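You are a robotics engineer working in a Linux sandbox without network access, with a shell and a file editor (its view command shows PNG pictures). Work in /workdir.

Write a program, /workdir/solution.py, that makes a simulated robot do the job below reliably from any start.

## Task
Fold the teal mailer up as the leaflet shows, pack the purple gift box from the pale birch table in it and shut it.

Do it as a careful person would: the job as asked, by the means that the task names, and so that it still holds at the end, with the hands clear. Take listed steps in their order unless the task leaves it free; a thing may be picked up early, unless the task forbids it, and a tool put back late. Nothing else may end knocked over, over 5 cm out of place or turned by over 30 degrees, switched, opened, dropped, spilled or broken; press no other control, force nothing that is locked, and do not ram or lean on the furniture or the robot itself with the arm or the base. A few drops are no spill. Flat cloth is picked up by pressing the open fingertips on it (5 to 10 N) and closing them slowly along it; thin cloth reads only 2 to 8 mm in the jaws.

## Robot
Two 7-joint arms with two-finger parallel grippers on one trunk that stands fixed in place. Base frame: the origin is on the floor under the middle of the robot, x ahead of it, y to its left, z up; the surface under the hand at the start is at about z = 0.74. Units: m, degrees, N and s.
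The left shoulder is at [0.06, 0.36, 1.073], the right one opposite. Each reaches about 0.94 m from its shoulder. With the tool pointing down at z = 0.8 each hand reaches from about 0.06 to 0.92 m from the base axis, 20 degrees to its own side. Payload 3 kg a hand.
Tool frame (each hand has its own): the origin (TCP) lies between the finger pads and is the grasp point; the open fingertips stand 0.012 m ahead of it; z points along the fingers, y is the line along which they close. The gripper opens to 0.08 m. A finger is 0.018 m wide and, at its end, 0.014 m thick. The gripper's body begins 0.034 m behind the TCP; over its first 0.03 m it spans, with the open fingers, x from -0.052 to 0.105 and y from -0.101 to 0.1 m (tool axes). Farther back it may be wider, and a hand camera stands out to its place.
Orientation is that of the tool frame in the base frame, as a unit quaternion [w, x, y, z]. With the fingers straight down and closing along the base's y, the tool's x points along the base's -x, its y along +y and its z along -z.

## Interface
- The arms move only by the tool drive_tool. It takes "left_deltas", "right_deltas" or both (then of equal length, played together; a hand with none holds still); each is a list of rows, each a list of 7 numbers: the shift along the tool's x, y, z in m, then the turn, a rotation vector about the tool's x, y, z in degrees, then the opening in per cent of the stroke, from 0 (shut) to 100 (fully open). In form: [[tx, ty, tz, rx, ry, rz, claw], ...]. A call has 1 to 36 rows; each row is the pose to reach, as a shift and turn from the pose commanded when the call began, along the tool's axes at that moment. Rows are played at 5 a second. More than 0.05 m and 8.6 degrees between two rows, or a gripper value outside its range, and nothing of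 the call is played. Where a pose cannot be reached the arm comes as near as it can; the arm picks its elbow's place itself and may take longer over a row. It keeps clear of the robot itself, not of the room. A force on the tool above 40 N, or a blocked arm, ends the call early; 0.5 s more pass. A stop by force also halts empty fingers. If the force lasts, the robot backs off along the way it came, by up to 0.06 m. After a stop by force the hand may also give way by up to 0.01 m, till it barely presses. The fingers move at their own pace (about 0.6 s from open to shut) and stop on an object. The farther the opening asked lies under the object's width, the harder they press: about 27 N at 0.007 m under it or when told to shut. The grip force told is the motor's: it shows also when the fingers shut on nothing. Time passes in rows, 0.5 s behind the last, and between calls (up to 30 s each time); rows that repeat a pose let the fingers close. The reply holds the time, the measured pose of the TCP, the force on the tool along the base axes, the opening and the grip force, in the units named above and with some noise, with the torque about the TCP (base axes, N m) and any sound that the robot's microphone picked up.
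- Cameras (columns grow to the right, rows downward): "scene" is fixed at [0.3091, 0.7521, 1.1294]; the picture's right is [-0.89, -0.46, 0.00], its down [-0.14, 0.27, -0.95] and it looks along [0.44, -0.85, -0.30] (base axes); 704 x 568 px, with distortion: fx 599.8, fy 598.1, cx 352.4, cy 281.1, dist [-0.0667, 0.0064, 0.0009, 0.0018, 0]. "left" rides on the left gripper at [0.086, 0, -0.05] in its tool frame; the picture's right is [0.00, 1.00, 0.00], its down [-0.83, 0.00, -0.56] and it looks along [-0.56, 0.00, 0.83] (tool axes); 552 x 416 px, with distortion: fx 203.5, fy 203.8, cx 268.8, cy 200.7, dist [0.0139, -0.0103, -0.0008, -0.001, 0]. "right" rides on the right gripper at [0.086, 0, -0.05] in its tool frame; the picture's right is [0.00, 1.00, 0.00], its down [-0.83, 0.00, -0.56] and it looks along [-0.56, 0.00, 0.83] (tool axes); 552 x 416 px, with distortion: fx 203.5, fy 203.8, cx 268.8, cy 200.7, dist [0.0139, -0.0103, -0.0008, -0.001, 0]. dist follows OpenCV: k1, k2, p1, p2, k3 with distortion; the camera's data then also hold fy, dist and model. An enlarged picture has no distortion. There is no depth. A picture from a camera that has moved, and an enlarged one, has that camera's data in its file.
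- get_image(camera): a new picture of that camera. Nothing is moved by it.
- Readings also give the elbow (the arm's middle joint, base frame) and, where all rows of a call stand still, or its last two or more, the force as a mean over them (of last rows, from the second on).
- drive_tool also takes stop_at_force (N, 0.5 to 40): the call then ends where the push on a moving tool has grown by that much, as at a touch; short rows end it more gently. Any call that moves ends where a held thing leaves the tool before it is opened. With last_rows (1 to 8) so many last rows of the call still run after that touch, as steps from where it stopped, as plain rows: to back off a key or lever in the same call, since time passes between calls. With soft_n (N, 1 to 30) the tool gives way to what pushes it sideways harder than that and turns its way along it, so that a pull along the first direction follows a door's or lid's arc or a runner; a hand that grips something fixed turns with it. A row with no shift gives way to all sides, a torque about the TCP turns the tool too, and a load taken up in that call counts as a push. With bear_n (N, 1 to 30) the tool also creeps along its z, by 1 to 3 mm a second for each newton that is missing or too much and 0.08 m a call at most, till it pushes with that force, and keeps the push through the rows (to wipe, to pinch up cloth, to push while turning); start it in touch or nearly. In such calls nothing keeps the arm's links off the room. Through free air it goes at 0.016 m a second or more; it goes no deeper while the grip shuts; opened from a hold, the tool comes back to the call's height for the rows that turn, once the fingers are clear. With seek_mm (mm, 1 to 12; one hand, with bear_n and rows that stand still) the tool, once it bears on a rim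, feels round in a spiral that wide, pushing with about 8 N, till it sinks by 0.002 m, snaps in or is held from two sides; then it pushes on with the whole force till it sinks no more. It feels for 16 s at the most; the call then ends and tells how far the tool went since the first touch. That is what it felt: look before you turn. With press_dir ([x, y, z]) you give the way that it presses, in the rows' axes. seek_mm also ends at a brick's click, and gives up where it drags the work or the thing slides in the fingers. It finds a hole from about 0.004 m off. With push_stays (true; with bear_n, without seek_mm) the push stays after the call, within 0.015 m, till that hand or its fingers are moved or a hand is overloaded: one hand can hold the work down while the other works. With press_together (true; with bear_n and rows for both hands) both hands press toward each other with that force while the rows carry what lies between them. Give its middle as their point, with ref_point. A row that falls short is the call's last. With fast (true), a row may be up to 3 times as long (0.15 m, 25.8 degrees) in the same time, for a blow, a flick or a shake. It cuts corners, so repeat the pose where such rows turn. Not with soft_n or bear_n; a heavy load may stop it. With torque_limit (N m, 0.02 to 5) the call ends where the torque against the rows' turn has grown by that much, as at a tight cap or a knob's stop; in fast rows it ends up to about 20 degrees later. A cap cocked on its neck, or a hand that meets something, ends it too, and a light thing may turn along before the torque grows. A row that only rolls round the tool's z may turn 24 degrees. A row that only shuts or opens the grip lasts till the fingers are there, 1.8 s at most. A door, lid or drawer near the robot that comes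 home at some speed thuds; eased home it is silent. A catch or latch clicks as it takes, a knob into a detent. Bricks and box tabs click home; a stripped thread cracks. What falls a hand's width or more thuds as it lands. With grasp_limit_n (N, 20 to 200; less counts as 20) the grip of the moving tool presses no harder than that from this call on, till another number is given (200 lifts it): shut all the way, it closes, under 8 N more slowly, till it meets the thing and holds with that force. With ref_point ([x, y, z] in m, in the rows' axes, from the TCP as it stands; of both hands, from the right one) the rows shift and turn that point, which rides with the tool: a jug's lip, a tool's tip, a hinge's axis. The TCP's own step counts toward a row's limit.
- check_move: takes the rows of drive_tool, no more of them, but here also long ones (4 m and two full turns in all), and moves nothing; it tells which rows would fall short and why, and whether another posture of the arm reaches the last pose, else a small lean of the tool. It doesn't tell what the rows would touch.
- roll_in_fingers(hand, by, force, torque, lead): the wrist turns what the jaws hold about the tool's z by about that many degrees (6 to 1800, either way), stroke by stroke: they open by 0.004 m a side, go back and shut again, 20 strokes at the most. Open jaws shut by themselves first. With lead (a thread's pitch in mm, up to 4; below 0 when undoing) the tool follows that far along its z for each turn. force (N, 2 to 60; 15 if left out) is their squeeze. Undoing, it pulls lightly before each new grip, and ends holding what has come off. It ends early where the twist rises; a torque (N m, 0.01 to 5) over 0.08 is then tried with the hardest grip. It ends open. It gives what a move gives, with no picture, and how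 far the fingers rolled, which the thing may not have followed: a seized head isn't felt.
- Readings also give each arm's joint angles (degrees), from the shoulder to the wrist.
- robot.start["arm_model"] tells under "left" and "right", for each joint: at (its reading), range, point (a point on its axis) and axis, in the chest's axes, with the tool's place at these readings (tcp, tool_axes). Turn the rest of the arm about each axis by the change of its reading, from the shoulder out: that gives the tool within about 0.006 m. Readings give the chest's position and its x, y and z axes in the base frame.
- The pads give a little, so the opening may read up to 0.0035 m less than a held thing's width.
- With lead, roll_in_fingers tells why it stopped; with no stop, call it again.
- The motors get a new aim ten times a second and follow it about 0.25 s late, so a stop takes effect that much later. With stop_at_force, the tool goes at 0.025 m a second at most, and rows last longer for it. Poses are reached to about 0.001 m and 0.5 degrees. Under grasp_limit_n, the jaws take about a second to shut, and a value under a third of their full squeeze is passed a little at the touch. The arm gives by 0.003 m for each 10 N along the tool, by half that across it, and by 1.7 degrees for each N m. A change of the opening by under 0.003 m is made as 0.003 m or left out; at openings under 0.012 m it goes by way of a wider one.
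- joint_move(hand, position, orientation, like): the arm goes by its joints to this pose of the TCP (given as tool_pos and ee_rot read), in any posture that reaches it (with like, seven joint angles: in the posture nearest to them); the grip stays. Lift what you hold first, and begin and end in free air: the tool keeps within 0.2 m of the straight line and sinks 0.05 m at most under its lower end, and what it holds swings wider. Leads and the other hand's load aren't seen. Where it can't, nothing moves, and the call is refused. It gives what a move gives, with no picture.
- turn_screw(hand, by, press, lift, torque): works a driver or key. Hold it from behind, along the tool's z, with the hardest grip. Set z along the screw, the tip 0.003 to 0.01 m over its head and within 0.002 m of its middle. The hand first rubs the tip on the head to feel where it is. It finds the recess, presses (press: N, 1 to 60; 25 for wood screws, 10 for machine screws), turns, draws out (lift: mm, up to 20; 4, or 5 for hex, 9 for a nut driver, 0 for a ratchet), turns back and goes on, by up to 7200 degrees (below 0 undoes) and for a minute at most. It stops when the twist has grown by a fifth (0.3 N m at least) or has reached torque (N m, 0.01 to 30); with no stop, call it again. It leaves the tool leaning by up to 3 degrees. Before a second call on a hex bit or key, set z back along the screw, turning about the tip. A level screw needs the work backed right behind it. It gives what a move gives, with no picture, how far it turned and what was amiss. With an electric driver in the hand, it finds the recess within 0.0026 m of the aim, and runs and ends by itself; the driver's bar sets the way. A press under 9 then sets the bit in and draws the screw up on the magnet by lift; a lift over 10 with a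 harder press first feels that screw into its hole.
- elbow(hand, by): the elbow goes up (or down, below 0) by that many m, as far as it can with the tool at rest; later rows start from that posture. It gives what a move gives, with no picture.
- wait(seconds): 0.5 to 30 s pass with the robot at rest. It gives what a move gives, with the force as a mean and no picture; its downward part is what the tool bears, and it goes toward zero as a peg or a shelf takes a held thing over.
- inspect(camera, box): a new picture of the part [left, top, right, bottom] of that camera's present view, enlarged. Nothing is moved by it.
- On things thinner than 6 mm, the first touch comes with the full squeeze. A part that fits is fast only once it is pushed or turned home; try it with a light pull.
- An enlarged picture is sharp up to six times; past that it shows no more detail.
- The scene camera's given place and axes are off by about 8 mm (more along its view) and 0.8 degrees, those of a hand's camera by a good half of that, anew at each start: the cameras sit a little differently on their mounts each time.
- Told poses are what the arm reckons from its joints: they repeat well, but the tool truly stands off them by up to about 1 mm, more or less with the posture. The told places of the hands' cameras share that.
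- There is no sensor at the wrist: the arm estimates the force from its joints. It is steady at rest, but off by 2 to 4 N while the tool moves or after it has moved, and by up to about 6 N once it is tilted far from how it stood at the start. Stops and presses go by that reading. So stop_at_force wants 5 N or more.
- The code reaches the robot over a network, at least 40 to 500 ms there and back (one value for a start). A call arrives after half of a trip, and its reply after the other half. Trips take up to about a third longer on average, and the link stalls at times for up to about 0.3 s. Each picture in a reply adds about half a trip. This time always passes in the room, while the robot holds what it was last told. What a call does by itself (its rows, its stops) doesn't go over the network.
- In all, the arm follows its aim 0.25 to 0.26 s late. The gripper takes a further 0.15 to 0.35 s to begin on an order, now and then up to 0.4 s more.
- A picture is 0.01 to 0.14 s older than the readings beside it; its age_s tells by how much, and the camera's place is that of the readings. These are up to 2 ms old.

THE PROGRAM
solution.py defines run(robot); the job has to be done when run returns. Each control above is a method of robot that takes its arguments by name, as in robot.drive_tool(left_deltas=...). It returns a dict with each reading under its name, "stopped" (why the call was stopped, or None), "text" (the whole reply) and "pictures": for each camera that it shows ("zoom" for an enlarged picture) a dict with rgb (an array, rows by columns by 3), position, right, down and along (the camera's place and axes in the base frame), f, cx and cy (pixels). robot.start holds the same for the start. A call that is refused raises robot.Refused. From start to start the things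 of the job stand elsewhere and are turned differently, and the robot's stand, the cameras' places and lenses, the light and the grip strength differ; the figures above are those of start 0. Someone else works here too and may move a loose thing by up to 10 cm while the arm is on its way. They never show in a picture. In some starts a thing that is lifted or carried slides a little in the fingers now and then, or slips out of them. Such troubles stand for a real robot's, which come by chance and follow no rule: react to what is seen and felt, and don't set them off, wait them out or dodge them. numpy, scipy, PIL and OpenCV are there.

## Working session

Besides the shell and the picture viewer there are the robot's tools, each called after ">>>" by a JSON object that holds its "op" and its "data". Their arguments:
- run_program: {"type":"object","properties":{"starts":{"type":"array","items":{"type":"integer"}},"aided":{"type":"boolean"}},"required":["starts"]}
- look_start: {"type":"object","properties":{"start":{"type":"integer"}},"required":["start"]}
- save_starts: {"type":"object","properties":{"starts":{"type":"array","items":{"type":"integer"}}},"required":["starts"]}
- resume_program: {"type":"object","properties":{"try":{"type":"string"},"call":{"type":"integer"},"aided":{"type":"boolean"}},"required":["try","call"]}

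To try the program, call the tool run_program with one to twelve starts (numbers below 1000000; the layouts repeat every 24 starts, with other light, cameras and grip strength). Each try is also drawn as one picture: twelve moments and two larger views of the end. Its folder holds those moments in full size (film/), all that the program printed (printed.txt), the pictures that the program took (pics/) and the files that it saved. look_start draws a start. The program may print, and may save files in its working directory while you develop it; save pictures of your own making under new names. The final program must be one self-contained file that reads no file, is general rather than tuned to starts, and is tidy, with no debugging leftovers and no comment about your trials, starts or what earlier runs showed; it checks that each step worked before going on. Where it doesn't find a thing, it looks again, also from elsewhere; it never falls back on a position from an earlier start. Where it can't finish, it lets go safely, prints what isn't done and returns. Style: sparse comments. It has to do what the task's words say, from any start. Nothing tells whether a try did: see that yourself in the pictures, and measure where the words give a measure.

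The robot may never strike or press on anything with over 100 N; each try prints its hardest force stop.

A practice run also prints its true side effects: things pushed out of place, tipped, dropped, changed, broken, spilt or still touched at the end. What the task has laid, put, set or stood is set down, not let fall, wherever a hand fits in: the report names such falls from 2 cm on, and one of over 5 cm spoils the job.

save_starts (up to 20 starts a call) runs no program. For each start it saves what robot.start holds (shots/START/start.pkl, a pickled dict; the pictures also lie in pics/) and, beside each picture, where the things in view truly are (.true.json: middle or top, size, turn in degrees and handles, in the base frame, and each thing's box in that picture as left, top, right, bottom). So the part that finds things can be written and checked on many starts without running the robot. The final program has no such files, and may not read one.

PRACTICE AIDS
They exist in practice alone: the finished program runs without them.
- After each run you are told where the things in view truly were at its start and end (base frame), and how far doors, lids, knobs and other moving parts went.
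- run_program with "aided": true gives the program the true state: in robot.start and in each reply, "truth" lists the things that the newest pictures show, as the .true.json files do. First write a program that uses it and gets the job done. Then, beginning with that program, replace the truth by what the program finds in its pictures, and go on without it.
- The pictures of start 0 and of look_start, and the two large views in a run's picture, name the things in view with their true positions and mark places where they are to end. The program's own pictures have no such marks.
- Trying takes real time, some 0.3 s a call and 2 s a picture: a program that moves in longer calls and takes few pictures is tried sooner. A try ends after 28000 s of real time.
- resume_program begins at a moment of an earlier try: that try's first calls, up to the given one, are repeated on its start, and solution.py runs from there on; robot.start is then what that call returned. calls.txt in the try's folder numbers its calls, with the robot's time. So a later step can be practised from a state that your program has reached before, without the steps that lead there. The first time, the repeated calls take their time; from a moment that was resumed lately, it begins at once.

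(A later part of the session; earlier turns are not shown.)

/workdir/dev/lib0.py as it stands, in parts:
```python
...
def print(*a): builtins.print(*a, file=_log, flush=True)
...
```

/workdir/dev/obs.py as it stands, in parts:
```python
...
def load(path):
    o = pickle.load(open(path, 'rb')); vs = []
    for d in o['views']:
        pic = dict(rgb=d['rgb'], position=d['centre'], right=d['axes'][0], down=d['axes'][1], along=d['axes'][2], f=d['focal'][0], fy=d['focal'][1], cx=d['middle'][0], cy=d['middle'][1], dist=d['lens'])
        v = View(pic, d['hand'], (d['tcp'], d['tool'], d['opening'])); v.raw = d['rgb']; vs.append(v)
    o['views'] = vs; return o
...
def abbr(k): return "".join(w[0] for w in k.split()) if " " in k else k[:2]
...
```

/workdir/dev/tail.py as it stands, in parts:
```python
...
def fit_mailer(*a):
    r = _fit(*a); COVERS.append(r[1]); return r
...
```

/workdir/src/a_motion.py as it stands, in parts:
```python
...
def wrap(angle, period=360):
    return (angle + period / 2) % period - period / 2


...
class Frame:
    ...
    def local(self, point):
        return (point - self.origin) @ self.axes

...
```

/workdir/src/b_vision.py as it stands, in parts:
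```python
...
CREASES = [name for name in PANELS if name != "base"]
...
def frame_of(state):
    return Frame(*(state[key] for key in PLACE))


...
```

```bash
cd /workdir; sed -n 330,622p src/c_job.py; cat dev/tail.py
```

```text
        for shift, spin in ((shift, spin), (shift * 0.6, spin * 0.6), (shift * 0.35, spin * 0.35), (shift, 0), (shift * 0.5, 0)):
            contacts = self.drag_contacts(middle, shift, spin)
            if contacts:
                self.stroke(contacts, middle, shift, spin)
                yaw = self.box.yaw + 0.83 * spin
                return dict(zip(PLACE, (*(middle + 0.88 * shift - turn(Z * yaw) @ BLANK_MIDDLE)[:2], yaw)))
        raise Unfinished("the blank is out of reach")

    def is_at(self, goal, tolerance=0.005):
        return abs(wrap(goal.yaw - self.box.yaw)) < 2.5 and norm(goal.local(self.box.origin) * vec(1, 0.4, 0)) < tolerance

    def place_blank(self, tolerance):
        """Bring the blank to the edge, so that a finger can get under the overhanging ends of its flaps."""
        goal = self.station.child(0.025, 0, 0)
        if not self.is_at(goal, tolerance):
            self.achieve("bring the blank to the table's edge", lambda _: self.drag_blank(goal), {}, lambda: self.is_at(goal, tolerance), 20)

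    def carry(self, depth, yaw):
        """Move the mailer by its front wall."""
        goal = self.station.child(depth, 0, yaw)
        grip = vec(0.03, -0.052, 0.027), axes(-Z, -X), 0.036

        def step(_):
            self.reach("left", grip)
            self.arms.grip("left", 0)
            lifted = shifted(grip, Z * 0.002, 0)
            self.arms.go("left", self.box.pose(lifted), goal.pose(lifted), goal.pose(shifted(grip, 0, 0)), step=0.015, twist=6, carrying=True)
            self.arms.grip("left", grip[2])

        if not self.is_at(goal):
            place = (*goal.origin[:2], self.box.yaw + wrap(goal.yaw - self.box.yaw))
            self.achieve("move the mailer", step, dict(zip(PLACE, place)), lambda: self.is_at(goal))

    def gift_grasp(self, gift, height, opening):
        along = gift.axes[:, 0] * np.sign(gift.axes[:, 0] @ vec(-0.3, -1, 0))
        return gift.origin + Z * height, axes(-Z, along), opening

    def drag_gift(self, gift):
        """Draw a gift that lies too far off towards the right arm, by the near part of its top."""
        contacts = []
        for hand in reversed(HANDS.values()):
            near = (SHOULDERS[hand] - gift.origin) * (X + Y)
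            top = gift.point(np.clip(gift.local(gift.origin + near * 0.03), 0.012 - GIFT / 2, GIFT / 2 - 0.012) * (X + Y) + Z * GIFT[2])
            contacts += [(max(stretch(hand, standing(top, leaning(near, lean))), 0.69), hand, top, leaning(near, lean)) for lean in (20, 32)]
        _, hand, top, tool = min(contacts, key=lambda contact: contact[0])
        way = (SHOULDERS["right"] - gift.origin) * vec(1, 0.5, 0)
        self.stroke({hand: (top, tool)}, top, way / norm(way) * 0.07, 0, 0.002)

    def take_gift(self, height):
        """Grip the gift across its width; it is looked at again from just above, as it may have been moved.

        Returns how far from its middle it is held, where something else leaves no room for a finger.
        """
        hovering = False
        for attempt in range(8):
            if not self.gift:
                self.look_for_gift(self.overview(*OVERVIEWS[attempt % 3]))
                hovering = False
                continue
            gift = frame_of(self.gift)
            grasp = self.gift_grasp(gift, height, 0.07)
            if not within_reach("right", grasp):
                self.drag_gift(gift)
                self.gift = None
                continue
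            hover = shifted(grasp, Z * (0.065 - height))
            self.arms.go("right", *([hover] * 2 if hovering else self.arms.over_to("right", hover)))
            self.look_for_gift([self.view("right")])
            hovering = True
            if self.gift and norm(frame_of(self.gift).origin - gift.origin) < 0.008 and abs(wrap(self.gift["yaw"] - gift.yaw, 180)) < 8:
                break
        else:
            raise Unfinished("the gift box was not found")
        spots = [frame_of(self.gift).child(along, 0, 0) for along in (0, -0.01, 0.01, -0.02, 0.02)]
        spot = max(spots, key=lambda frame: min(0.025, *(self.room(frame.point(Y * side * 0.042)) for side in HANDS)))
        grasp, self.gift = self.gift_grasp(spot, height, 0.07), None
        self.arms.go("right", shifted(grasp, Z * 0.025), grasp, step=0.01, stop_at_force=10)
        self.arms.grip("right", 0, grasp_limit_n=20)
        if not self.holds_gift():
            raise Setback("the gift box is not in the fingers")
        return (spot.origin - spots[0].origin) @ grasp[1][:, 0]

    def set_gift_down(self, pose, opening):
        try:
            self.arms.go("right", pose, step=0.005, stop_at_force=12, carrying=True)
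        except Setback:
            if self.arms.aim["right"][0][2] > pose[0][2] + 0.012:
                raise
        self.arms.grip("right", opening, grasp_limit_n=200)

    def park_gift(self, _):
        goal = self.gift_grasp(self.parking, 0.017, 0)
        goal = shifted(goal, goal[1][:, 0] * self.take_gift(0.017))
        self.arms.go("right", shifted(self.arms.aim["right"], Z * 0.03), shifted(goal, Z * 0.03), step=0.02, carrying=True)
        self.set_gift_down(goal, 0.07)
        self.arms.go("right", shifted(goal, Z * 0.05, 0.078))
        self.look_for_gift([self.view("right")])

    def gift_parked(self):
        return bool(self.gift) and norm(frame_of(self.gift).origin - self.parking.origin) < 0.03

    # Folding

    def fold_front(self, attempt):
        hinge = vec(-0.055, -BASE_Y, CARD / 2)
        arc = [lifting(hinge, -Y, angle, WALL, np.interp(angle, [20, 60], [25, 10])) for angle in np.linspace(0, 143 + 6 * attempt, 25)]
        self.hold("left", on_card(0.03, 0.035, leaning(Y, 20), 0.05), 0.006)
        self.reach("right", shifted(arc[0], vec(0, -0.02, -0.004)))
        self.play("right", [shifted(arc[0], vec(0, -0.002, -0.004))], step=0.003)
        self.play("right", arc)
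        self.arms.pause(SET_TIME)
        self.play("right", arc[:10:-2])

    def fold_back(self, attempt):
        """Lift the lid by its far edge, then push the back wall over with the heel of the hand and the fingertips."""
        hinge, tool = vec(-0.06, BASE_Y, CARD / 2), leaning(Y, 45)
        lift = [lifting(hinge + X * 0.01, Y, angle, 0.181, 25) for angle in (*np.linspace(0, 15, 6), *np.linspace(20, 95, 16), *np.linspace(88, 30, 7))]
        heel = [behind(hinge, Y, angle, 0.108, tool, HEEL) for angle in np.linspace(35, 80, 12)]
        tips = [behind(hinge, Y, angle, 0.038, tool) for angle in np.linspace(82, 144 + 6 * attempt, 17)]
        self.hold("right", on_card(0.03, -0.02, leaning(-Y, 20), 0.05), 0.006)
        self.reach("left", shifted(lift[0], vec(0, 0.02, -0.004)))
        self.play("left", [shifted(lift[0], vec(0, 0.002, -0.004))], step=0.003)
        self.play("left", lift)
        self.play("left", [shifted(lift[-1], Y * 0.05), shifted(heel[0], Y * 0.09), shifted(heel[0], Y * 0.03)], step=0.02)
        self.play("left", heel + tips, step=0.012)
        self.arms.pause(SET_TIME)
        clear = behind(hinge, Y, 68, 0.038, tool)
        self.play("left", tips[::-2] + [clear, shifted(clear, vec(0, 0.08, 0.02)), shifted(clear, vec(0, 0.2, 0.12))])
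        self.play("right", [shifted(on_card(0.03, -0.02, leaning(-Y, 20), 0.05), vec(0, y, z)) for y, z in ((0, 0.03), (-0.02, 0.08), (-0.1, 0.15))])

    def fold_ears(self, side, attempt):
        hand, out, most = HANDS[side], X * side, 143 + 6 * attempt
        self.hold(HANDS[-side], on_card(-side * 0.15, 0, leaning(-out, 10), 0.05), 0.004)
        for end, name in ((-1, "front"), (1, "back")):
            wall = (self.state[name] + RESTING[name]) / 2 + 1
            start = behind_ear(side, end, wall, -8, 0.021, 0.004)
            above = shifted(start, out * 0.04 + Z * 0.07)
            if end < 0:
                self.reach(hand, above)
            self.play(hand, [above, shifted(start, out * 0.015 + Z * 0.02), start])
            self.play(hand, [behind_ear(side, end, wall, angle, np.interp(angle, [95, 155], [0.021, 0.0105])) for angle in np.linspace(-8, most, 27)])
            self.arms.pause(SET_TIME)
            back = [behind_ear(side, end, wall, angle, 0.013) for angle in np.linspace(most, 95, 6)]
            self.play(hand, back + [shifted(back[-1], out * 0.012 + Z * 0.035), shifted(back[-1], out * 0.04 + Z * 0.08)], step=0.02)

    def raise_side(self, side, _):
        hand, out, tool = HANDS[side], X * side, leaning(vec(side, -0.15, 0), 40)
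        arc = [behind(vec(side * BASE_X, -0.043, CARD / 2), out, angle, np.interp(angle, [0, 90], [0.082, 0.087]), tool)
               for angle in (*np.linspace(-11, 96, 25), *np.linspace(90, 30, 9))]
        self.hold_base(-side, 0.04, -0.002)
        self.reach(hand, shifted(arc[0], out * 0.03))
        self.play(hand, arc + [shifted(arc[-1], out * 0.04)])

    def roll_side(self, side, _):
        """Roll the side flap over the ears and press its tab home."""
        hand, other = HANDS[side], HANDS[-side]
        if self.state[other + " outer"] > 70:
            self.hold(other, on_side_wall(-side, 0.0867, -0.005, 0.047, leaning(vec(-side, -0.3, 0), 35)), 0.0045)
        else:
            # Dragging the other two ears together pulls the front and back walls upright.
            tool = leaning(-X * side, 35)
            self.reach(other, on_side_wall(-side, 0.0865, 0, 0.056, tool, 0.08))
            self.play(other, [on_side_wall(-side, 0.0865, 0, 0.046, tool, 0.08)], step=0.002)
            self.play(other, [on_side_wall(-side, 0.0865, 0, 0.045 - 0.007 * t, tool, 0.077 - 0.023 * t) for t in np.linspace(0, 1, 8)])
        half_rolled = self.state[hand + " top"] + self.state[hand + " inner"] > 75
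        way = righting(side) if half_rolled else rolling_up(side, min(33, self.state[hand + " outer"] - 10))
        self.reach(hand, shifted(way[0], X * side * 0.025))
        self.play(hand, way)
        clicked = self.play(hand, closing_wall(side) + [bearing(side, 0.026, 0.013)], twist=4)
        for z, opening in [(0.026, 0.008), (0.012, 0.008), (0.012, 0), (0.012, 0.0095), (0.026, 0.013), (0.026, 0), (0.011, 0), (0.011, 0.0095), (0.026, 0.013)] * 2:
            clicked = clicked or self.play(hand, [bearing(side, z, opening)] * 4, step=0.003)
        self.arms.grip(hand, 0.03)

    def bend_wings(self, _):
        """Give both wings a first bend, so that they fold the right way when they are squeezed."""
        up, inward = lid_way(self.lid), lid_way(self.lid + 90)

        def pinch(side, angle, opening, radius=0.028):
            way = swing(X * side, inward, angle)
            return self.box.pose((LID_HINGE + X * side * LID_X + up * 0.062 + way * radius, axes(-swing(up, way, 75), -way), opening))

        def both(steps, **options):
            self.arms.move({hand: [pinch(side, *step) for step in steps] for side, hand in HANDS.items()}, **options)

        self.arms.move({hand: self.arms.over_to(hand, pinch(side, 0, 0.04, 0.07)) for side, hand in HANDS.items()})
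        both([(0, 0.04)] * 2 + [(0, 0)] * 5, step=0.015)
        both([(angle, 0) for angle in (*np.linspace(0, 52, 10), *np.linspace(45, 25, 4))] + [(25, 0.02)] * 4 + [(25, 0.02, 0.07), (0, 0.04, 0.07)], step=0.015)

    def squeeze_wing(self, side):
        flap = wing_flap(side, self.lid)
        self.hold_base(-side, 0.03, -0.022)
        self.reach(flap.hand, flap.jaws(0.06, 0.003))
        self.play(flap.hand, [flap.jaws(0.04, 0.003)])
        self.play(flap.hand, [flap.jaws(*place) for place in ((0.029, 0.004), (0.021, 0.015), (0.012, 0.0215), (0.001, 0.0245))], step=0.0035)
        self.play(flap.hand, flap.bending(150) + [flap.flattened()] * 6)
        return flap

    def fold_right_wing(self, _):
        flap = self.squeeze_wing(1)
        self.play("right", flap.leaving(-0.029), step=0.005)

    def fold_left_wing_and_tuck(self, _):
        """The left hand keeps its wing squeezed onto the lid and so holds the lid upright for the tuck flap.

        That flap is left some spring, with which it will press on the front wall and keep the lid shut.
        """
        self.squeeze_wing(-1)
        self.arms.retire({"right": self.viewpoints["right"]})
        self.play("left", [wing_flap(-1, lid).flattened() for lid in np.linspace(self.lid, 0, 9)])
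        tuck = tuck_flap()
        self.reach("right", tuck.jaws(0.058, -0.0245))
        self.play("right", [tuck.jaws(0.028, -0.0245)])
        self.play("right", [tuck.jaws(*place) for place in ((0.028, -0.0175), (0.028, 0.004), (0.0195, 0.02), (0.008, 0.0275), (0, 0.0265))], step=0.004)
        self.play("right", tuck.bending(122))
        self.arms.pause(SET_TIME / 2)
        self.play("right", tuck.leaving(-0.016), step=0.005)
        self.play("left", wing_flap(-1, 0).leaving(-0.029), step=0.005)

    def hold_left_wall(self):
        self.hold("left", on_side_wall(-1, 0.0872, -0.02, 0.047, leaning(vec(-1, -0.2, 0), 40)), 0.007)

    def pack(self, _):
        """The gift comes in from the front, just over the wall, and the gripper's body pushes the lid back."""
        def at(y, height):
            return vec(off_middle, y, 0.0245 + height), axes(-Z, X), 0.0

        self.hold_left_wall()
        off_middle = self.take_gift(0.0245)
        self.arms.go("right", shifted(self.arms.aim["right"], Z * 0.03), self.box.pose(shifted(at(-0.1, 0.03), X * 0.16)), step=0.02, carrying=True)
        self.play("right", [at(-0.1, 0.04), at(-0.09, 0.053)], step=0.02, carrying=True)
        self.play("right", [at(0, 0.053)], step=0.008, carrying=True)
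        self.set_gift_down(self.box.pose(at(0, CARD)), 0.0545)
        self.play("right", [shifted(at(y, height), 0, 0.0545) for y, height in ((0, 0.042), (-0.04, 0.054), (-0.09, 0.062))], step=0.008)

    def gift_packed(self):
        self.look_for_gift(self.views())
        return bool(self.gift) and (np.abs(self.box.local(frame_of(self.gift).origin))[:2] < (0.03, 0.025)).all()

    def close(self, _):
        """The rear finger swings the lid over while the front finger guides the tuck flap in behind the front wall."""
        hinge = LID_HINGE + X * 0.02

        def on_lid(angle, radius=0.07):
            overhang = (LID_LENGTH - radius) * np.tan(np.radians(max(-angle, 0)))
            return hinge + lid_way(angle) * radius + lid_way(angle - 90) * (CARD / 2 + overhang)

        def guiding(angle, tuck, radius):
            span = hinge + lid_way(angle) * LID_LENGTH + lid_way(angle + tuck) * radius + lid_way(angle + tuck - 90) * CARD / 2 - on_lid(angle)
            return behind_lid(on_lid(angle), np.degrees(np.arctan2(-span[2], -span[1])), norm(span))

        self.hold_left_wall()
        self.reach("right", behind_lid(on_lid(self.lid, 0.088) + Y * 0.015, 0, 0.075))
        self.play("right", [behind_lid(on_lid(angle, np.interp(angle, [10, 45], [0.088, 0.07])), np.interp(angle, [30, 60], [0, -14]), 0.075)
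                            for angle in np.linspace(self.lid, 60, 26)])
        way = [guiding(60, 35, 0.026)] * 4 + [guiding(np.interp(tuck, [60, 110], [60, 62]), tuck, 0.026) for tuck in np.linspace(35, 110, 19)]
        self.play("right", way + [guiding(62 + 11 * t, 108, 0.026 - 0.007 * t) for t in np.linspace(0, 1, 8)])
        self.play("right", [behind_lid(on_lid(73 + 7 * t), 22 - 22 * t, 0.03 + 0.03 * t) for t in np.linspace(0, 1, 8)])
        self.play("right", [behind_lid(on_lid(angle), 0, 0.06) for angle in np.linspace(81, 94, 12)])
        self.arms.pause(SET_TIME)

    def run(self):
        self.survey()
        if not self.gift_parked():
            self.achieve("put the gift box aside", self.park_gift, {}, self.gift_parked, 4)
        self.place_blank(0.012)
        self.calibrate()
        self.place_blank(0.004)
        self.fold("raise the front wall", self.fold_front, {"front": (RESTING["front"], 70)})
        self.fold("raise the back wall", self.fold_back, {"back": (RESTING["back"], 66), "lid": (-23,)})
        self.carry(0.06, -90)
        for side, hand in HANDS.items():
            self.fold(f"fold the {hand} ears", partial(self.fold_ears, side), {f"{hand} front ear": (84, 62), f"{hand} back ear": (84, 62)})
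        for side, hand in reversed(HANDS.items()):
            self.carry(0.03, -90 - 7 * side)
            self.fold(f"raise the {hand} side", partial(self.raise_side, side), {hand + " outer": (42, 28)})
            locked = ["front", "back", *(f"{hand} {part}" for part in ("top", "inner", "front ear", "back ear"))]
            self.fold(f"lock the {hand} side", partial(self.roll_side, side), {hand + " outer": (89, 80), **dict.fromkeys(locked, (89,))})
        self.carry(max(0.045, 0.58 - self.station.origin[0]), -90)
        self.fold("bend the wings", self.bend_wings, {"left wing": (23, 10), "right wing": (23, 10)})
        self.fold("fold the right wing", self.fold_right_wing, {"right wing": (94, 78)})
        self.fold("fold the left wing and the tuck flap", self.fold_left_wing_and_tuck, {"left wing": (103, 78), "tuck": (72, 48), "lid": (-9,)})
        self.achieve("pack the gift box", self.pack, {"lid": -32, "tuck": 54}, self.gift_packed, 4)
        self.fold("shut the lid", self.close, {"lid": (90, 84), "tuck": (90,)})


def run(robot):
    job = Job(robot)
    try:
        job.run()
        print("Done: the mailer is folded, packed and shut.")
    except (Unfinished, Setback, robot.Refused) as problem:
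        print(f"Not finished: {problem}.")
        job.back_off()


# ---- development harness ----
import pickle as _pk, builtins as _bi, traceback as _tb
np.set_printoptions(precision=4, suppress=True, linewidth=220)
_log = open("log.txt", "w")
def log(*a): _bi.print(*a, file=_log, flush=True)
class Logged:
    def __init__(s, robot):
        s.r, s.start, s.Refused, s.n, s.truth, s.t = robot, robot.start, robot.Refused, 0, {}, 0
    def __getattr__(s, name):
        def call(**kw):
            r = getattr(s.r, name)(**kw); s.n += 1; s.t = r.get("time_s", s.t)
            for t in r.get("truth") or []:
                key = t["name"].replace("teal mailer ", "")
                if key == "gift box" and t["yaw"] in (3.0, 5.0): key = "other"
                if "pictures" in r and r["pictures"]: s.truth[key] = t
            if name in ("drive_tool", "joint_move", "wait"):
                hs = [h for h in HANDS.values() if name == "wait" or h + "_deltas" in kw or kw.get("hand") == h]
                extra = [l for l in r["text"].split("\n") if not l.startswith(("left_", "right_", "time_s", "chest", "left joints", "right joints", "stops so far"))]
                log(f"#{s.n} t={s.t} {name[:5]} n={len(kw.get(hs[0] + '_deltas', []))}", *[f"{h[0]} p={vec(*r[h + '_tool_pos'])} F={r[h + '_wrist_force']} w={r[h + '_width']} g={r[h + '_finger_force']} q={np.round(r[h + '_joint angles']).astype(int)}" for h in hs], " | ".join(extra)[:300])
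            return r
        return call
NAMES = {"front": "front wall", "back": "back wall", "lid": "lid", "tuck": "tuck flap"}
for _h in HANDS.values():
    NAMES.update({f"{_h} {a}": f"{_h} {b}" for a, b in (("front ear",) * 2, ("back ear",) * 2, ("wing", "lid wing"), ("outer", "outer wall"), ("top", "wall top"), ("inner", "inner wall"))})
def abbr(k): return "".join(w[0] for w in k.split()) if " " in k else k[:3]
class Dev(Job):
    count = 0
    def view(s, hand, points=None):
        v = Job.view(s, hand, points); s.__dict__.setdefault("seen", []).append(v); return v
    def true_state(s):
        T = s.robot.truth; d = {k: T[n]["now"] for k, n in NAMES.items() if n in T}
        if "teal mailer" in T: m = T["teal mailer"]; d.update(x=m["centre"][0], y=m["centre"][1], yaw=m["yaw"])
        return d
    def true_gift(s):
        g = s.robot.truth.get("gift box"); return g and dict(x=g["centre"][0], y=g["centre"][1], yaw=g["yaw"], lift=g["centre"][2] - 0.7505)
    def record(s, kind, prior, expected=None):
        s.count += 1
        views = [{**v.__dict__, "rgb": v.raw} for v in s.__dict__.pop("seen", [])]
        for v in views: v.pop("raw")
        if SAVE: _pk.dump(dict(kind=kind, step=s.__dict__.get("what"), prior=prior, expected=expected, got=dict(s.state), gift=s.gift, truth=s.true_state(), true_gift=s.true_gift(), views=views, station=s.station and (*s.station.origin[:2], s.station.yaw)), open(f"obs{s.count:02d}.pkl", "wb"))
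    def compare(s, tag):
        T = s.true_state()
        if "x" not in T: return log("  ", tag, "est", {abbr(k): round(float(v), 3) for k, v in s.state.items() if "camera" not in k and abs(v) > 1e-4})
        log(f"   {tag} obs{s.count:02d} {'/'.join('%.2f' % c for c in COVERS)} true=({T['x']},{T['y']},{T['yaw']}) err=({1000*(s.state['x']-T['x']):.1f},{1000*(s.state['y']-T['y']):.1f},{wrap(s.state['yaw']-T['yaw']):.1f})",
            *[f"{abbr(k)}={T[k]:.0f}/{s.state[k]:.0f}" for k in CREASES if k in T and max(abs(T[k]), abs(s.state[k])) > 2])
        if TRUTH:
            if abs(wrap(s.state["yaw"] - T["yaw"])) < 0.5: T.pop("yaw")
            s.state.update(T)
    def survey(s):
        s.robot.truth.clear(); Job.survey(s); s.record("survey", {}); s.compare("survey")
        o = s.robot.truth.get("other"); log("   station", s.station.origin, s.station.yaw, "true edge", o and o["centre"][0] - 0.21, "parking", s.parking.origin, "gift", s.gift, s.true_gift())
    def calibrate(s):
        p = dict(s.state); s.robot.truth.clear(); Job.calibrate(s); s.record("calibrate", p); s.compare("calibrate")
        log("   station", s.station.origin, s.station.yaw, "mount", vec(*[s.state[k] for h in MOUNT for k in MOUNT[h]]))
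    def look(s, expected):
        p = dict(s.state); s.robot.truth.clear(); COVERS.clear()
        try: Job.look(s, expected)
        except Unfinished: s.record("look", p, expected); s.compare("LOST"); raise
        if s.robot.truth and any(k in CREASES and k not in s.true_state() for k in [*expected, "lid"][:3]) and any(k in CREASES for k in expected):
            P = corners_of(mailer_faces(s.state))[22:40].mean(0); v = s.start_views["left"]; pose = s.arms.measured("left")
            u = np.clip(v.project(v.tcp + (P - pose[0]) @ pose[1] @ v.tool.T, {}), 30, 380)
            s.robot.inspect(camera="left", box=[int(u[0]) - 16, int(u[1]) - 12, int(u[0]) + 16, int(u[1]) + 12])
        if s.robot.truth and s.state["right outer"] > 70 and "back" not in s.true_state():
            v = s.start_views["left"]; pose = s.arms.measured("left")
            for P in (vec(0, 0.051, 0.025), vec(0, -0.051, 0.025)):
                u = np.clip(v.project(v.tcp + (s.box.point(P) - pose[0]) @ pose[1] @ v.tool.T, {}), 30, 380)
                s.robot.inspect(camera="left", box=[int(u[0]) - 12, int(u[1]) - 9, int(u[0]) + 12, int(u[1]) + 9])
        s.record("look", p, expected); s.compare("look")
    def look_for_gift(s, views):
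        Job.look_for_gift(s, views); s.record("gift", dict(s.state)); T = s.true_gift()
        log(f"   gift obs{s.count:02d}", s.gift and vec(*[s.gift[k] for k in PLACE]), "true", T)
        if TRUTH: s.gift = T
    def play(s, hand, poses, **o):
        r = Job.play(s, hand, poses, **o)
        if PROBE and s.what.startswith("lock") and hand in s.what and abs(poses[-1][1][1, 2]) > 0.3:
            s.robot.truth.clear(); s.robot.get_image(camera=hand); T = s.true_state()
            if hand + " inner" not in T or hand + " top" not in T: s.robot.get_image(camera="scene"); T = s.true_state()
            o, t, i = (T.get(f"{hand} {k}", np.nan) for k in ("outer", "top", "inner"))
            e = swing(X, Z, o) * 44.1 + swing(X, Z, o + t) * 4.7 + swing(X, Z, o + t + i) * 43.1 + Z
            log(f"   probe {hand[0]} z={poses[-1][0][2]} o={poses[-1][2]} {'CLICK' * r} F={s.arms.force(hand)} z={s.arms.measured(hand)[0][2]-TABLE:.4f} w={s.arms.opening(hand)} o/t/i={o}/{t}/{i} end=({e[0]:.1f},{e[2]:.1f}) fr={T.get('front')} ba={T.get('back')}")
        return r
    def achieve(s, what, *a):
        s.what = what; log(f"== {what} (call {s.robot.n}, t={s.robot.t})", "STATE", {k: round(float(v), 5) for k, v in s.state.items() if abs(v) > 1e-6}, "STATION", [round(float(v), 5) for f in (s.station, s.parking) for v in (*f.origin[:2], f.yaw)])
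        Job.achieve(s, what, *a)
_view_init = View.__init__
def _keep_raw(s, picture, hand, pose): _view_init(s, picture, hand, pose); s.raw = np.uint8(picture["rgb"]); s.opening = pose[2]
View.__init__ = _keep_raw
COVERS, _fit = [], fit_mailer
def fit_mailer(*a):
    r = _fit(*a); COVERS.append(r[1]); return r
def run(robot):
    if "left" not in robot.start.get("pictures", {}) or "right" not in robot.start["pictures"]:
        pics = {h: robot.get_image(camera=h)["pictures"][h] for h in HANDS.values()}
        robot.start.update(robot.wait(seconds=0.5)); robot.start["pictures"] = pics
    job = Dev(Logged(robot))
    try:
        main(job); print("Done", job.robot.n, job.robot.t)
    except (Unfinished, Setback, robot.Refused) as problem:
        print(f"Not finished: {problem}.", job.robot.n); job.back_off()
    except Exception:
        print(_tb.format_exc()[-900:])
def main(job): job.run()
TRUTH, SAVE, PROBE = False, True, True
```

```bash
cd /workdir; ls dev runs | head -120; cat dev/obs.py; cat dev/t_fit.py; cat dev/dry.py; cat dev/brief.py; df -h . | tail -1
```

```text
dev:
brief.py
chk.py
dry.py
e1.py
e10.py
e11.py
e12.py
e13.py
e14.py
e15.py
e16.py
e17.py
e18.py
e19.py
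e2.py
e20.py
e21.py
e22.py
e23.py
e24.py
e25.py
e26.py
e27.py
e28.py
e29.py
e3.py
e30.py
e4.py
e5.py
e6.py
e7.py
e8.py
e9.py
geo.py
ikx.py
lg.sh
lib0.py
lib1.py
lib2.py
lib3.py
lib4.py
mkres.py
mont.py
obs.py
ortho.py
res.py
selfc.py
selfc2.py
sub.py
t_drag.py
t_fit.py
t_room.py
t_survey.py
tail.py
x.py

runs:
003_start0
004_start0
005_start0
006_start0
007_start0
008_start0
009_start0
010_start0
011_start0
012_start0
013_start0
014_start0
015_start0
016_start0
017_start0
018_start0
019_start0
020_start0
021_start0
022_start0
023_start0
024_start0
025_start0
026_start0
027_start0
028_start0
029_start0
030_start20
030_start23
030_start6
031_start8
032_start23
032_start6
033_start0
034_start0
035_start0
036_start0
037_start0
038_start0
039_start0
040_start0
041_start0
042_start0
043_start0
044_start0
045_start0
046_start0
047_start0
048_start0
049_start0
050_start0
051_start0
052_start0
053_start0
054_start0
055_start0
056_start0
057_start1
057_start10
057_start8
058_start1
058_start10
import sys, pickle, glob, time, warnings
warnings.simplefilter('ignore')
exec(open('/workdir/src/a_motion.py').read() + '\n' + open('/workdir/src/b_vision.py').read() + '\n' + open('/workdir/src/c_job.py').read())
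from PIL import Image
def load(path):
    o = pickle.load(open(path, 'rb')); vs = []
    for d in o['views']:
        pic = dict(rgb=d['rgb'], position=d['centre'], right=d['axes'][0], down=d['axes'][1], along=d['axes'][2], f=d['focal'][0], fy=d['focal'][1], cx=d['middle'][0], cy=d['middle'][1], dist=d['lens'])
        v = View(pic, d['hand'], (d['tcp'], d['tool'], d['opening'])); v.raw = d['rgb']; vs.append(v)
    o['views'] = vs; return o
def overlay(v, faces, state, gain=1.0, col=(255, 255, 0)):
    im = np.ascontiguousarray(np.clip(v.raw * gain, 0, 255).astype(np.uint8))
    if state:
        cs, _ = cv2.findContours(v.paint(faces(state), state), cv2.RETR_LIST, cv2.CHAIN_APPROX_NONE); cv2.drawContours(im, cs, -1, col, 1)
    return im
def sheet(ims, cols=4, w=400):
    ims = [cv2.resize(i, (w, w * 416 // 552), interpolation=cv2.INTER_AREA) for i in ims]; ims += [0 * ims[0]] * (-len(ims) % cols)
    Image.fromarray(np.vstack([np.hstack(ims[i:i + cols]) for i in range(0, len(ims), cols)])).save('/workdir/tmp/m.png')
def abbr(k): return "".join(w[0] for w in k.split()) if " " in k else k[:2]
if __name__ == '__main__':
    ims = []
    for a in sys.argv[3:]:
        r, ns = a.split(':')
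        for n in ns.split(','):
            o = load(glob.glob(f'/workdir/runs/{r}*/obs{int(n):02d}.pkl')[0] if '_' not in r else f'/workdir/runs/{r}/obs{int(n):02d}.pkl')
            for v in o['views']:
                ims.append(overlay(v, gift_faces, o['gift']) if o['kind'] == 'gift' else overlay(v, mailer_faces, o['got'], 1.2))
    sheet(ims, int(sys.argv[1]), int(sys.argv[2]))
exec(open('/workdir/dev/obs.py').read().split("if __name__")[0])
ims=[]
for a in sys.argv[1:]:
    r,n=a.split(':'); o=load(f'/workdir/runs/{r}/obs{int(n):02d}.pkl')
    for v in o['views']:
        im=overlay(v,mailer_faces,o['got'],1.2); T={**o['got'],**o['truth']}
        cs,_=cv2.findContours(v.paint(mailer_faces(T),T),cv2.RETR_LIST,cv2.CHAIN_APPROX_NONE); cv2.drawContours(im,cs,-1,(255,0,255),1)
        ims.append(im)
    for v in o['views']:
        s=tealness(v.rgb); ims.append(np.uint8(np.dstack([np.clip(-s*1500,0,255),np.clip(s*1500,0,255),0*s])))
sheet(ims,2,780)
"""dry run: python3 dev/dry.py x_e y_c [step filter]"""
exec(open('/workdir/dev/obs.py').read().split("if __name__")[0])
sys.path.insert(0,'/workdir/dev'); import geo
xe,yc=float(sys.argv[1]),float(sys.argv[2]); flt=sys.argv[3:]
class R: start=pickle.load(open('/workdir/shots/0/start.pkl','rb'))
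class DryArms(Arms):
    rec=[]; q={h:np.array(ELBOW_OUT,float) for h in HANDS.values()}
    def move(s,ways,step=0.04,twist=8.0,**k):
        rows={h:s._rows(h,w,step,twist) for h,w in ways.items()}
        for i in range(max(map(len,rows.values()))):
            for h,r in rows.items(): s.aim[h]=s.commanded[h]=r[min(i,len(r)-1)]
            s.rec.append((dict(s.aim),list(rows)))
        return True
    def force(s,h): return vec(0,0,10)
    def pause(s,t): pass
    def retire(s,poses): s.move({h:s.over_to(h,p)[:2]+[p] for h,p in poses.items()})
class Dry(Job):
    def take_gift(s,h):
        g=s.gift_grasp(s.parking,h,0.07); s.arms.go('right',*s.arms.over_to('right',g)); s.arms.grip('right',0.051); return 0
    def achieve(s,what,step,expected,done,tries=3):
        s.arms.rec.clear(); step(0); s.arms.retire(s.viewpoints); s.state.update(expected)
        if flt and not any(f in what for f in flt): return
        q={h:geo.ik(h,*s.viewpoints[h][:2],ELBOW_OUT)[0] for h in HANDS.values()}; best={}; W={}
        T={'table':geo.box((xe,xe+0.7),(-0.6,0.9),(0.71,0.74)),'leaf':np.vstack([geo.box((xe+0.35,),(-0.2,0.5),(0.74,)),geo.box((xe+0.48,),(-0.2,0.5),(0.74,1.0))]),
           'yel':geo.box((xe+0.165,xe+0.255),(yc-0.215,yc-0.165),(0.74,0.761)),'pink':geo.box((xe+0.165,xe+0.255),(yc+0.325,yc+0.375),(0.74,0.761))}
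        def note(k,d,tag):
            if k not in best or d<best[k][0]: best[k]=(d,tag)
        for i,(P,moved) in enumerate(s.arms.rec):
            for h in (P if i==0 else moved):
                p,Rm,w=P[h]; q[h],e,m=geo.ik(h,p,Rm,q[h],it=16); note('ik',-e,f'{h[0]}{i}'); note('lim',m/1000,f'{h[0]}{i}j{np.argmin(np.minimum(q[h]-np.array(geo.AM[h]["range"])[:,0],np.array(geo.AM[h]["range"])[:,1]-q[h]))+1}')
                W[h]={k:v@Rm.T+p for k,v in geo.hand(w).items()}; W[h].update(geo.links(h,q[h]))
                if i%2==0:
                  for k,v in W[h].items():
                    if v[:,2].min()<0.79:
                        for n in ('table','yel','pink'):
                            if not (n=='table' and k.endswith('tip')): note(n,geo.dist(v,T[n]),f'{h[0]}{i}{k}')
                    if v[:,0].max()>xe+0.3: note('leaf',geo.dist(v,T['leaf']),f'{h[0]}{i}{k}')
            if i%2==0 and norm(P['left'][0]-P['right'][0])<0.36:
                d,a,b=geo.closest(W['left'],W['right'],1)[0]; note('hh',d/1000,f'{i}{a}/{b}')
        print(f'{what[:26]:26} n={len(s.arms.rec)}',*[f'{k}={1000*d:.0f}({t})' for k,(d,t) in best.items() if d<{'ik':-0.001,'lim':0.008}.get(k,0.025)],flush=True)
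j=Dry(R); j.arms=DryArms(R); j.station=Frame(xe,yc,0); j.parking=j.station.child(0.075,-0.37,-90); j.state.update(x=xe+0.025,y=yc,yaw=0)
j.arms.retire(j.viewpoints); j.survey=j.calibrate=lambda:0; j.gift_parked=lambda:True; j.run()
"""python3 dev/brief.py RUN [from-step] : compact per-step log"""
import sys,re,glob
for d in sorted(glob.glob(f'/workdir/runs/{sys.argv[1]}*')):
    print('####',d.split('/')[-1], open(d+'/printed.txt').read().strip().replace('\n',' | ')[:500]); on=len(sys.argv)<3; prev={}; out=''; fmax=0
    for l in open(d+'/log.txt'):
        if l.startswith('=='):
            if out and on: print(out+(f' Fmax={fmax:.0f}' if fmax>18 else ''))
            on=on or sys.argv[2] in l; fmax=0
            m=re.match(r'== (.*) \(call (\d+)',l); out=f'{m[1][:22]} @{m[2]}:'
        elif l.startswith('#'):
            for f in re.findall(r'F=\[(.*?)\]',l): fmax=max(fmax,sum(float(x)**2 for x in f.split(','))**.5)
            if 'click' in l: out+=' CLICK'+l.split()[0]
            for w in ('thud','out of reach','passed its limit','blocked','crack'):
                if w in l: out+=f' !{w}{l.split()[0]}'
        elif re.match(r'\s+(look|LOST|survey|calibrate) ',l):
            t=l.split(); cr=dict(x.split('=') for x in t if re.match(r'\w+=-?\d+/-?\d+$',x))
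            new={k:v for k,v in cr.items() if k not in prev or max(abs(int(a)-int(b)) for a,b in zip(v.split('/'),prev[k].split('/')))>3}; prev.update(new)
            err=re.search(r'err=(\S+)',l); cov=re.search(r' (0\.\d\d\S*|1\.00\S*) true',l)
            out+=f" [{t[0] if t[0]!='look' else ''}{t[1][3:]} {cov[1] if cov else ''} {err[1] if err else ''} "+' '.join(f'{k}={v}' for k,v in new.items())+']'
        elif l.strip().startswith('gift obs'):
            n=re.findall(r'-?\d+\.\d+',l.split('true')[0]); T=re.findall(r'-?\d+\.\d+',l.split('true')[1])
            out+=f" <g{l.split()[1][3:]} "+(f"{1000*(float(n[0])-float(T[0])):.0f},{1000*(float(n[1])-float(T[1])):.0f},{(float(n[2])-float(T[2])+90)%180-90:.0f}" if n and T else f'{bool(n)}/{bool(T)}')+'>'
    if on: print(out+(f' Fmax={fmax:.0f}' if fmax>18 else ''))
/dev/vda        252G  3.4G   78G   5% /
```

```bash
cd /workdir; python3 dev/brief.py 068_start10 | cut -c1-260
```

```text
#### 068_start10 Setback while trying to fold the right wing: stopped in row 13 (left hand): the force on the tool passed its limit at 40 N (the readings are from after the stop); the commanded pose is now the measured one | Setback while trying to fold the le
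 [survey01  (6.3,1.0,0.3) ]
put the gift box aside @5: <g02 -3,3,6> <g03 -3,2,0> <g04 -2,2,0> [05 0.94 (3.3,-2.9,0.3) ]
bring the blank to the @25: [06 0.93 (-3.8,4.7,0.3) ] [07 0.94 (-3.9,2.0,0.1) ] [08 0.95 (0.6,-1.0,-0.7) ] [calibrate09 0.95 (0.2,1.3,-0.4) ]
bring the blank to the @63: [10 0.97 (-0.2,1.0,-0.1) ]
raise the front wall @69: [11 0.96 (-0.1,1.2,-0.3) fr=83/85]
raise the back wall @79: [12 0.95 (0.6,0.4,0.3) ba=76/73 li=-21/-15]
move the mailer @93: [13 0.95 (-0.2,-1.1,-0.2) ]
fold the left ears @100: [14 0.96 (-1.3,-0.4,-0.1) lfe=85/85 lbe=84/97]
fold the right ears @115: [15 0.96 (0.3,-0.6,-0.1) rfe=85/84 rbe=82/90]
move the mailer @131: [16 0.95 (1.1,-0.8,-0.0) ]
raise the right side @138: [17 0.95 (0.7,-1.0,-0.1) ro=40/42]
lock the right side @147: CLICK#159 [18 0.95 (1.0,-1.0,0.0) li=-24/-27 rfe=89/89 rbe=89/89 ro=89/90 rt=90/89 ri=90/89] Fmax=19
move the mailer @169: [19 0.95 (1.5,-0.6,0.4) ]
raise the left side @178: [20 0.95 (1.5,0.0,0.4) lo=41/42]
lock the left side @188: CLICK#198 [21 0.94 (1.5,-0.2,-0.4) li=88/89 lbe=89/89 lo=89/88 lt=91/89] Fmax=19
move the mailer @208: [22 0.95 (2.9,0.2,-0.0) lfe=89/89]
bend the wings @217: [23 0.95 (4.1,-0.1,0.0) lw=22/25 rw=22/27]
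fold the right wing @227: !passed its limit#233 [24 0.95 (1.5,-0.4,-0.3) rw=91/89]
fold the left wing and @245: [25 0.93 (4.6,0.1,-0.1) tu=69/66 lw=104/60] !passed its limit#267 [26 0.94 (1.4,0.2,-0.3) li=92/89 tu=70/71 lw=103/107 lt=87/89]
pack the gift box @276: <g27 -1,2,-1> [28 0.94 (1.0,-0.8,0.0) tu=55/53] <g29 1,-1,-1>
shut the lid @296: [30 0.93 (0.6,-0.8,-0.7) ]
```

```bash
cd /workdir; python3 dev/t_fit.py 068_start10:25; ls runs | tail -22; python3 dev/brief.py 068 "bend the" | cut -c1-220
```

```text
057_start8
058_start1
058_start10
058_start11
058_start8
059_start10
059_start11
059_start8
060_start11
061_start11
062_start11
063_start11
064_start11
065_start10
065_start11
065_start8
066_start8
067_start8
068_start10
068_start2
068_start3
068_start4
#### 068_start10 Setback while trying to fold the right wing: stopped in row 13 (left hand): the force on the tool passed its limit at 40 N (the readings are from after the stop); the commanded pose is now the measured o
bend the wings @217: [23 0.95 (4.1,-0.1,0.0) lw=22/25 rw=22/27]
fold the right wing @227: !passed its limit#233 [24 0.95 (1.5,-0.4,-0.3) rw=91/89]
fold the left wing and @245: [25 0.93 (4.6,0.1,-0.1) tu=69/66 lw=104/60] !passed its limit#267 [26 0.94 (1.4,0.2,-0.3) li=92/89 tu=70/71 lw=103/107 lt=87/89]
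pack the gift box @276: <g27 -1,2,-1> [28 0.94 (1.0,-0.8,0.0) tu=55/53] <g29 1,-1,-1>
shut the lid @296: [30 0.93 (0.6,-0.8,-0.7) ]
#### 068_start2 Done 309 730.1
bend the wings @232: [26 0.96 (1.0,-0.3,0.2) lw=21/23 rw=22/24]
fold the right wing @241: [27 0.95 (0.6,-0.2,-0.5) rw=95/92]
fold the left wing and @254: [28 0.94 (0.6,0.0,-0.2) tu=69/67 lw=104/102]
pack the gift box @275: <g29 -2,-1,-0> [30 0.93 (1.3,-0.0,0.0) tu=55/54] <g31 -1,-3,1>
shut the lid @295: [32 0.92 (0.6,-0.5,0.2) ]
#### 068_start3 Done 302 678.1
bend the wings @225: [24 0.95 (2.6,-1.5,0.5) lw=21/23 rw=22/26]
fold the right wing @234: [25 0.94 (1.8,-1.0,0.1) rw=94/90]
fold the left wing and @247: [26 0.93 (0.2,-1.3,-0.1) tu=69/68 lw=104/101]
pack the gift box @268: <g27 0,1,0> [28 0.93 (0.6,-0.6,-0.2) tu=55/55] <g29 -1,0,-1>
shut the lid @288: [30 0.92 (-0.3,-1.3,0.1) ]
#### 068_start4 Done 293 671.7
bend the wings @216: [23 0.95 (2.1,0.2,-0.3) lw=22/23 rw=22/23]
fold the right wing @225: [24 0.95 (1.3,0.7,-0.0) rw=94/91]
fold the left wing and @238: [25 0.93 (1.2,0.4,0.4) tu=69/67 lw=104/103]
pack the gift box @259: <g26 -1,2,-1> [27 0.94 (2.0,0.4,-0.4) tu=55/54] <g28 2,2,-2>
shut the lid @279: [29 0.91 (1.1,-0.3,0.0) ]
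```

View /workdir/tmp/m.png

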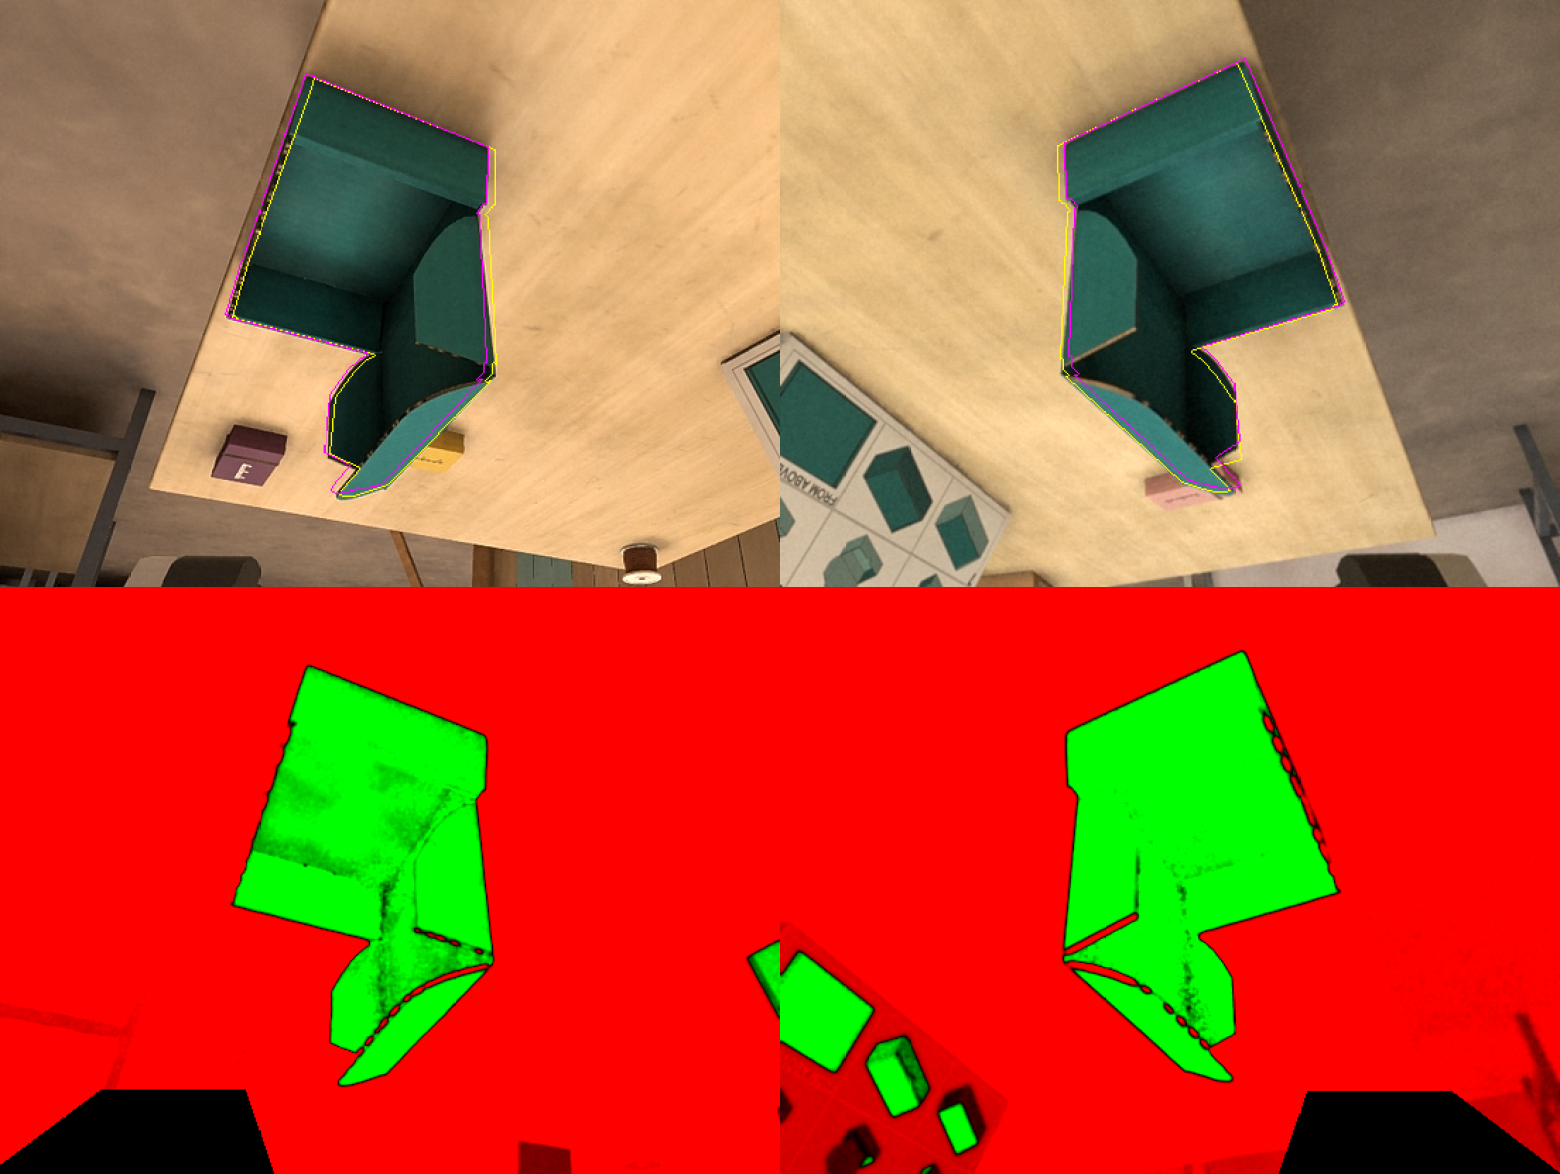

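```bash
cd /workdir; cat > dev/t_all.py <<'EOF'
"""python3 dev/t_all.py 'glob' [step filter] [patch file]: refit saved looks and report errors"""
exec(open('/workdir/dev/obs.py').read().split("if __name__")[0])
import collections
pats = sys.argv[1].split(','); flt = sys.argv[2].split(',') if len(sys.argv) > 2 else ['']
if len(sys.argv) > 3: exec(open(sys.argv[3]).read())
rows = collections.defaultdict(list); t0 = time.time(); n = 0
for pat in pats:
  for path in sorted(glob.glob(f'/workdir/runs/{pat}*/obs*.pkl')):
    o = pickle.load(open(path, 'rb'))
    if o['kind'] != 'look' or 'x' not in o['truth'] or not any(f in (o['step'] or '') for f in flt): continue
    o = load(path); P, E, T = o['prior'], o['expected'], o['truth']
    guesses = [{**P, **{k: v + (P[k] - v) * t for k, v in E.items()}} for t in (0, 0.45, 1)]
    s, c = fit_mailer(o['views'][-2:], guesses, E); n += 1
    e = Frame(T['x'], T['y'], T['yaw']).local(frame_of(s).origin) * 1000
    bad = {abbr(k): (round(T[k]), round(s[k])) for k in CREASES if k in T and abs(T[k] - s[k]) > 9 and 'ear' not in k}
    rows[o['step']].append((e[0], e[1], wrap(s['yaw'] - T['yaw']), c, bad, path.split('/')[-2][:12] + ':' + path[-6:-4]))
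for k, r in rows.items():
    a = np.array([x[:4] for x in r])
    print(f'{k[:24]:24} n={len(r):2} mean={a[:, :3].mean(0).round(1)} max={np.abs(a[:, :3]).max(0).round(1)} cov={a[:, 3].min():.2f}', *[f'{x[5]}{x[4]}' for x in r if x[4] or max(abs(x[0]), abs(x[1])) > 3 and 'blank' not in k and 'aside' not in k])
print('per fit', round((time.time() - t0) / max(n, 1), 2))
EOF
python3 dev/t_all.py 068,065
```

```text
put the gift box aside   n=10 mean=[-3.3  0.5  0.1] max=[8.2 5.7 0.7] cov=0.93
bring the blank to the t n=33 mean=[-1.9 -0.4 -0. ] max=[7.8 8.4 0.9] cov=0.93
raise the front wall     n= 6 mean=[-0.5  0.5  0.1] max=[1.9 1.4 0.6] cov=0.96
raise the back wall      n= 6 mean=[-0.3  0.1  0.3] max=[0.8 0.8 0.5] cov=0.95
move the mailer          n=24 mean=[0.2 0.4 0.1] max=[1.4 3.  0.5] cov=0.94 065_start11:25{}
fold the left ears       n= 6 mean=[ 0.1 -2.3  0. ] max=[1.1 3.6 0.2] cov=0.95 065_start8:16{}
fold the right ears      n= 6 mean=[ 0.1 -0.2  0. ] max=[1.2 1.9 0.3] cov=0.96
raise the right side     n= 6 mean=[ 0.3  0.2 -0. ] max=[1.6 0.8 0.4] cov=0.95
lock the right side      n= 6 mean=[0.4 0.6 0.2] max=[1.7 1.5 0.5] cov=0.95
raise the left side      n= 6 mean=[-0.2  0.7  0.3] max=[1.2 1.4 0.6] cov=0.95
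lock the left side       n= 6 mean=[-0.1  1.1 -0.3] max=[1.6 2.5 0.6] cov=0.94
bend the wings           n= 6 mean=[0.2 2.1 0. ] max=[1.5 4.1 0.5] cov=0.95 068_start10:23{}
fold the right wing      n= 6 mean=[-0.  1. -0.] max=[1.2 1.8 0.5] cov=0.94
fold the left wing and t n= 7 mean=[0.2 1.2 0. ] max=[1.4 4.6 0.4] cov=0.92 068_start10:25{'lw': (104, 60)}
pack the gift box        n= 6 mean=[0.2 0.7 0. ] max=[1.  2.  0.5] cov=0.93
shut the lid             n= 8 mean=[-0.  -0.2 -0. ] max=[1.3 1.2 0.7] cov=0.91
per fit 0.75
```

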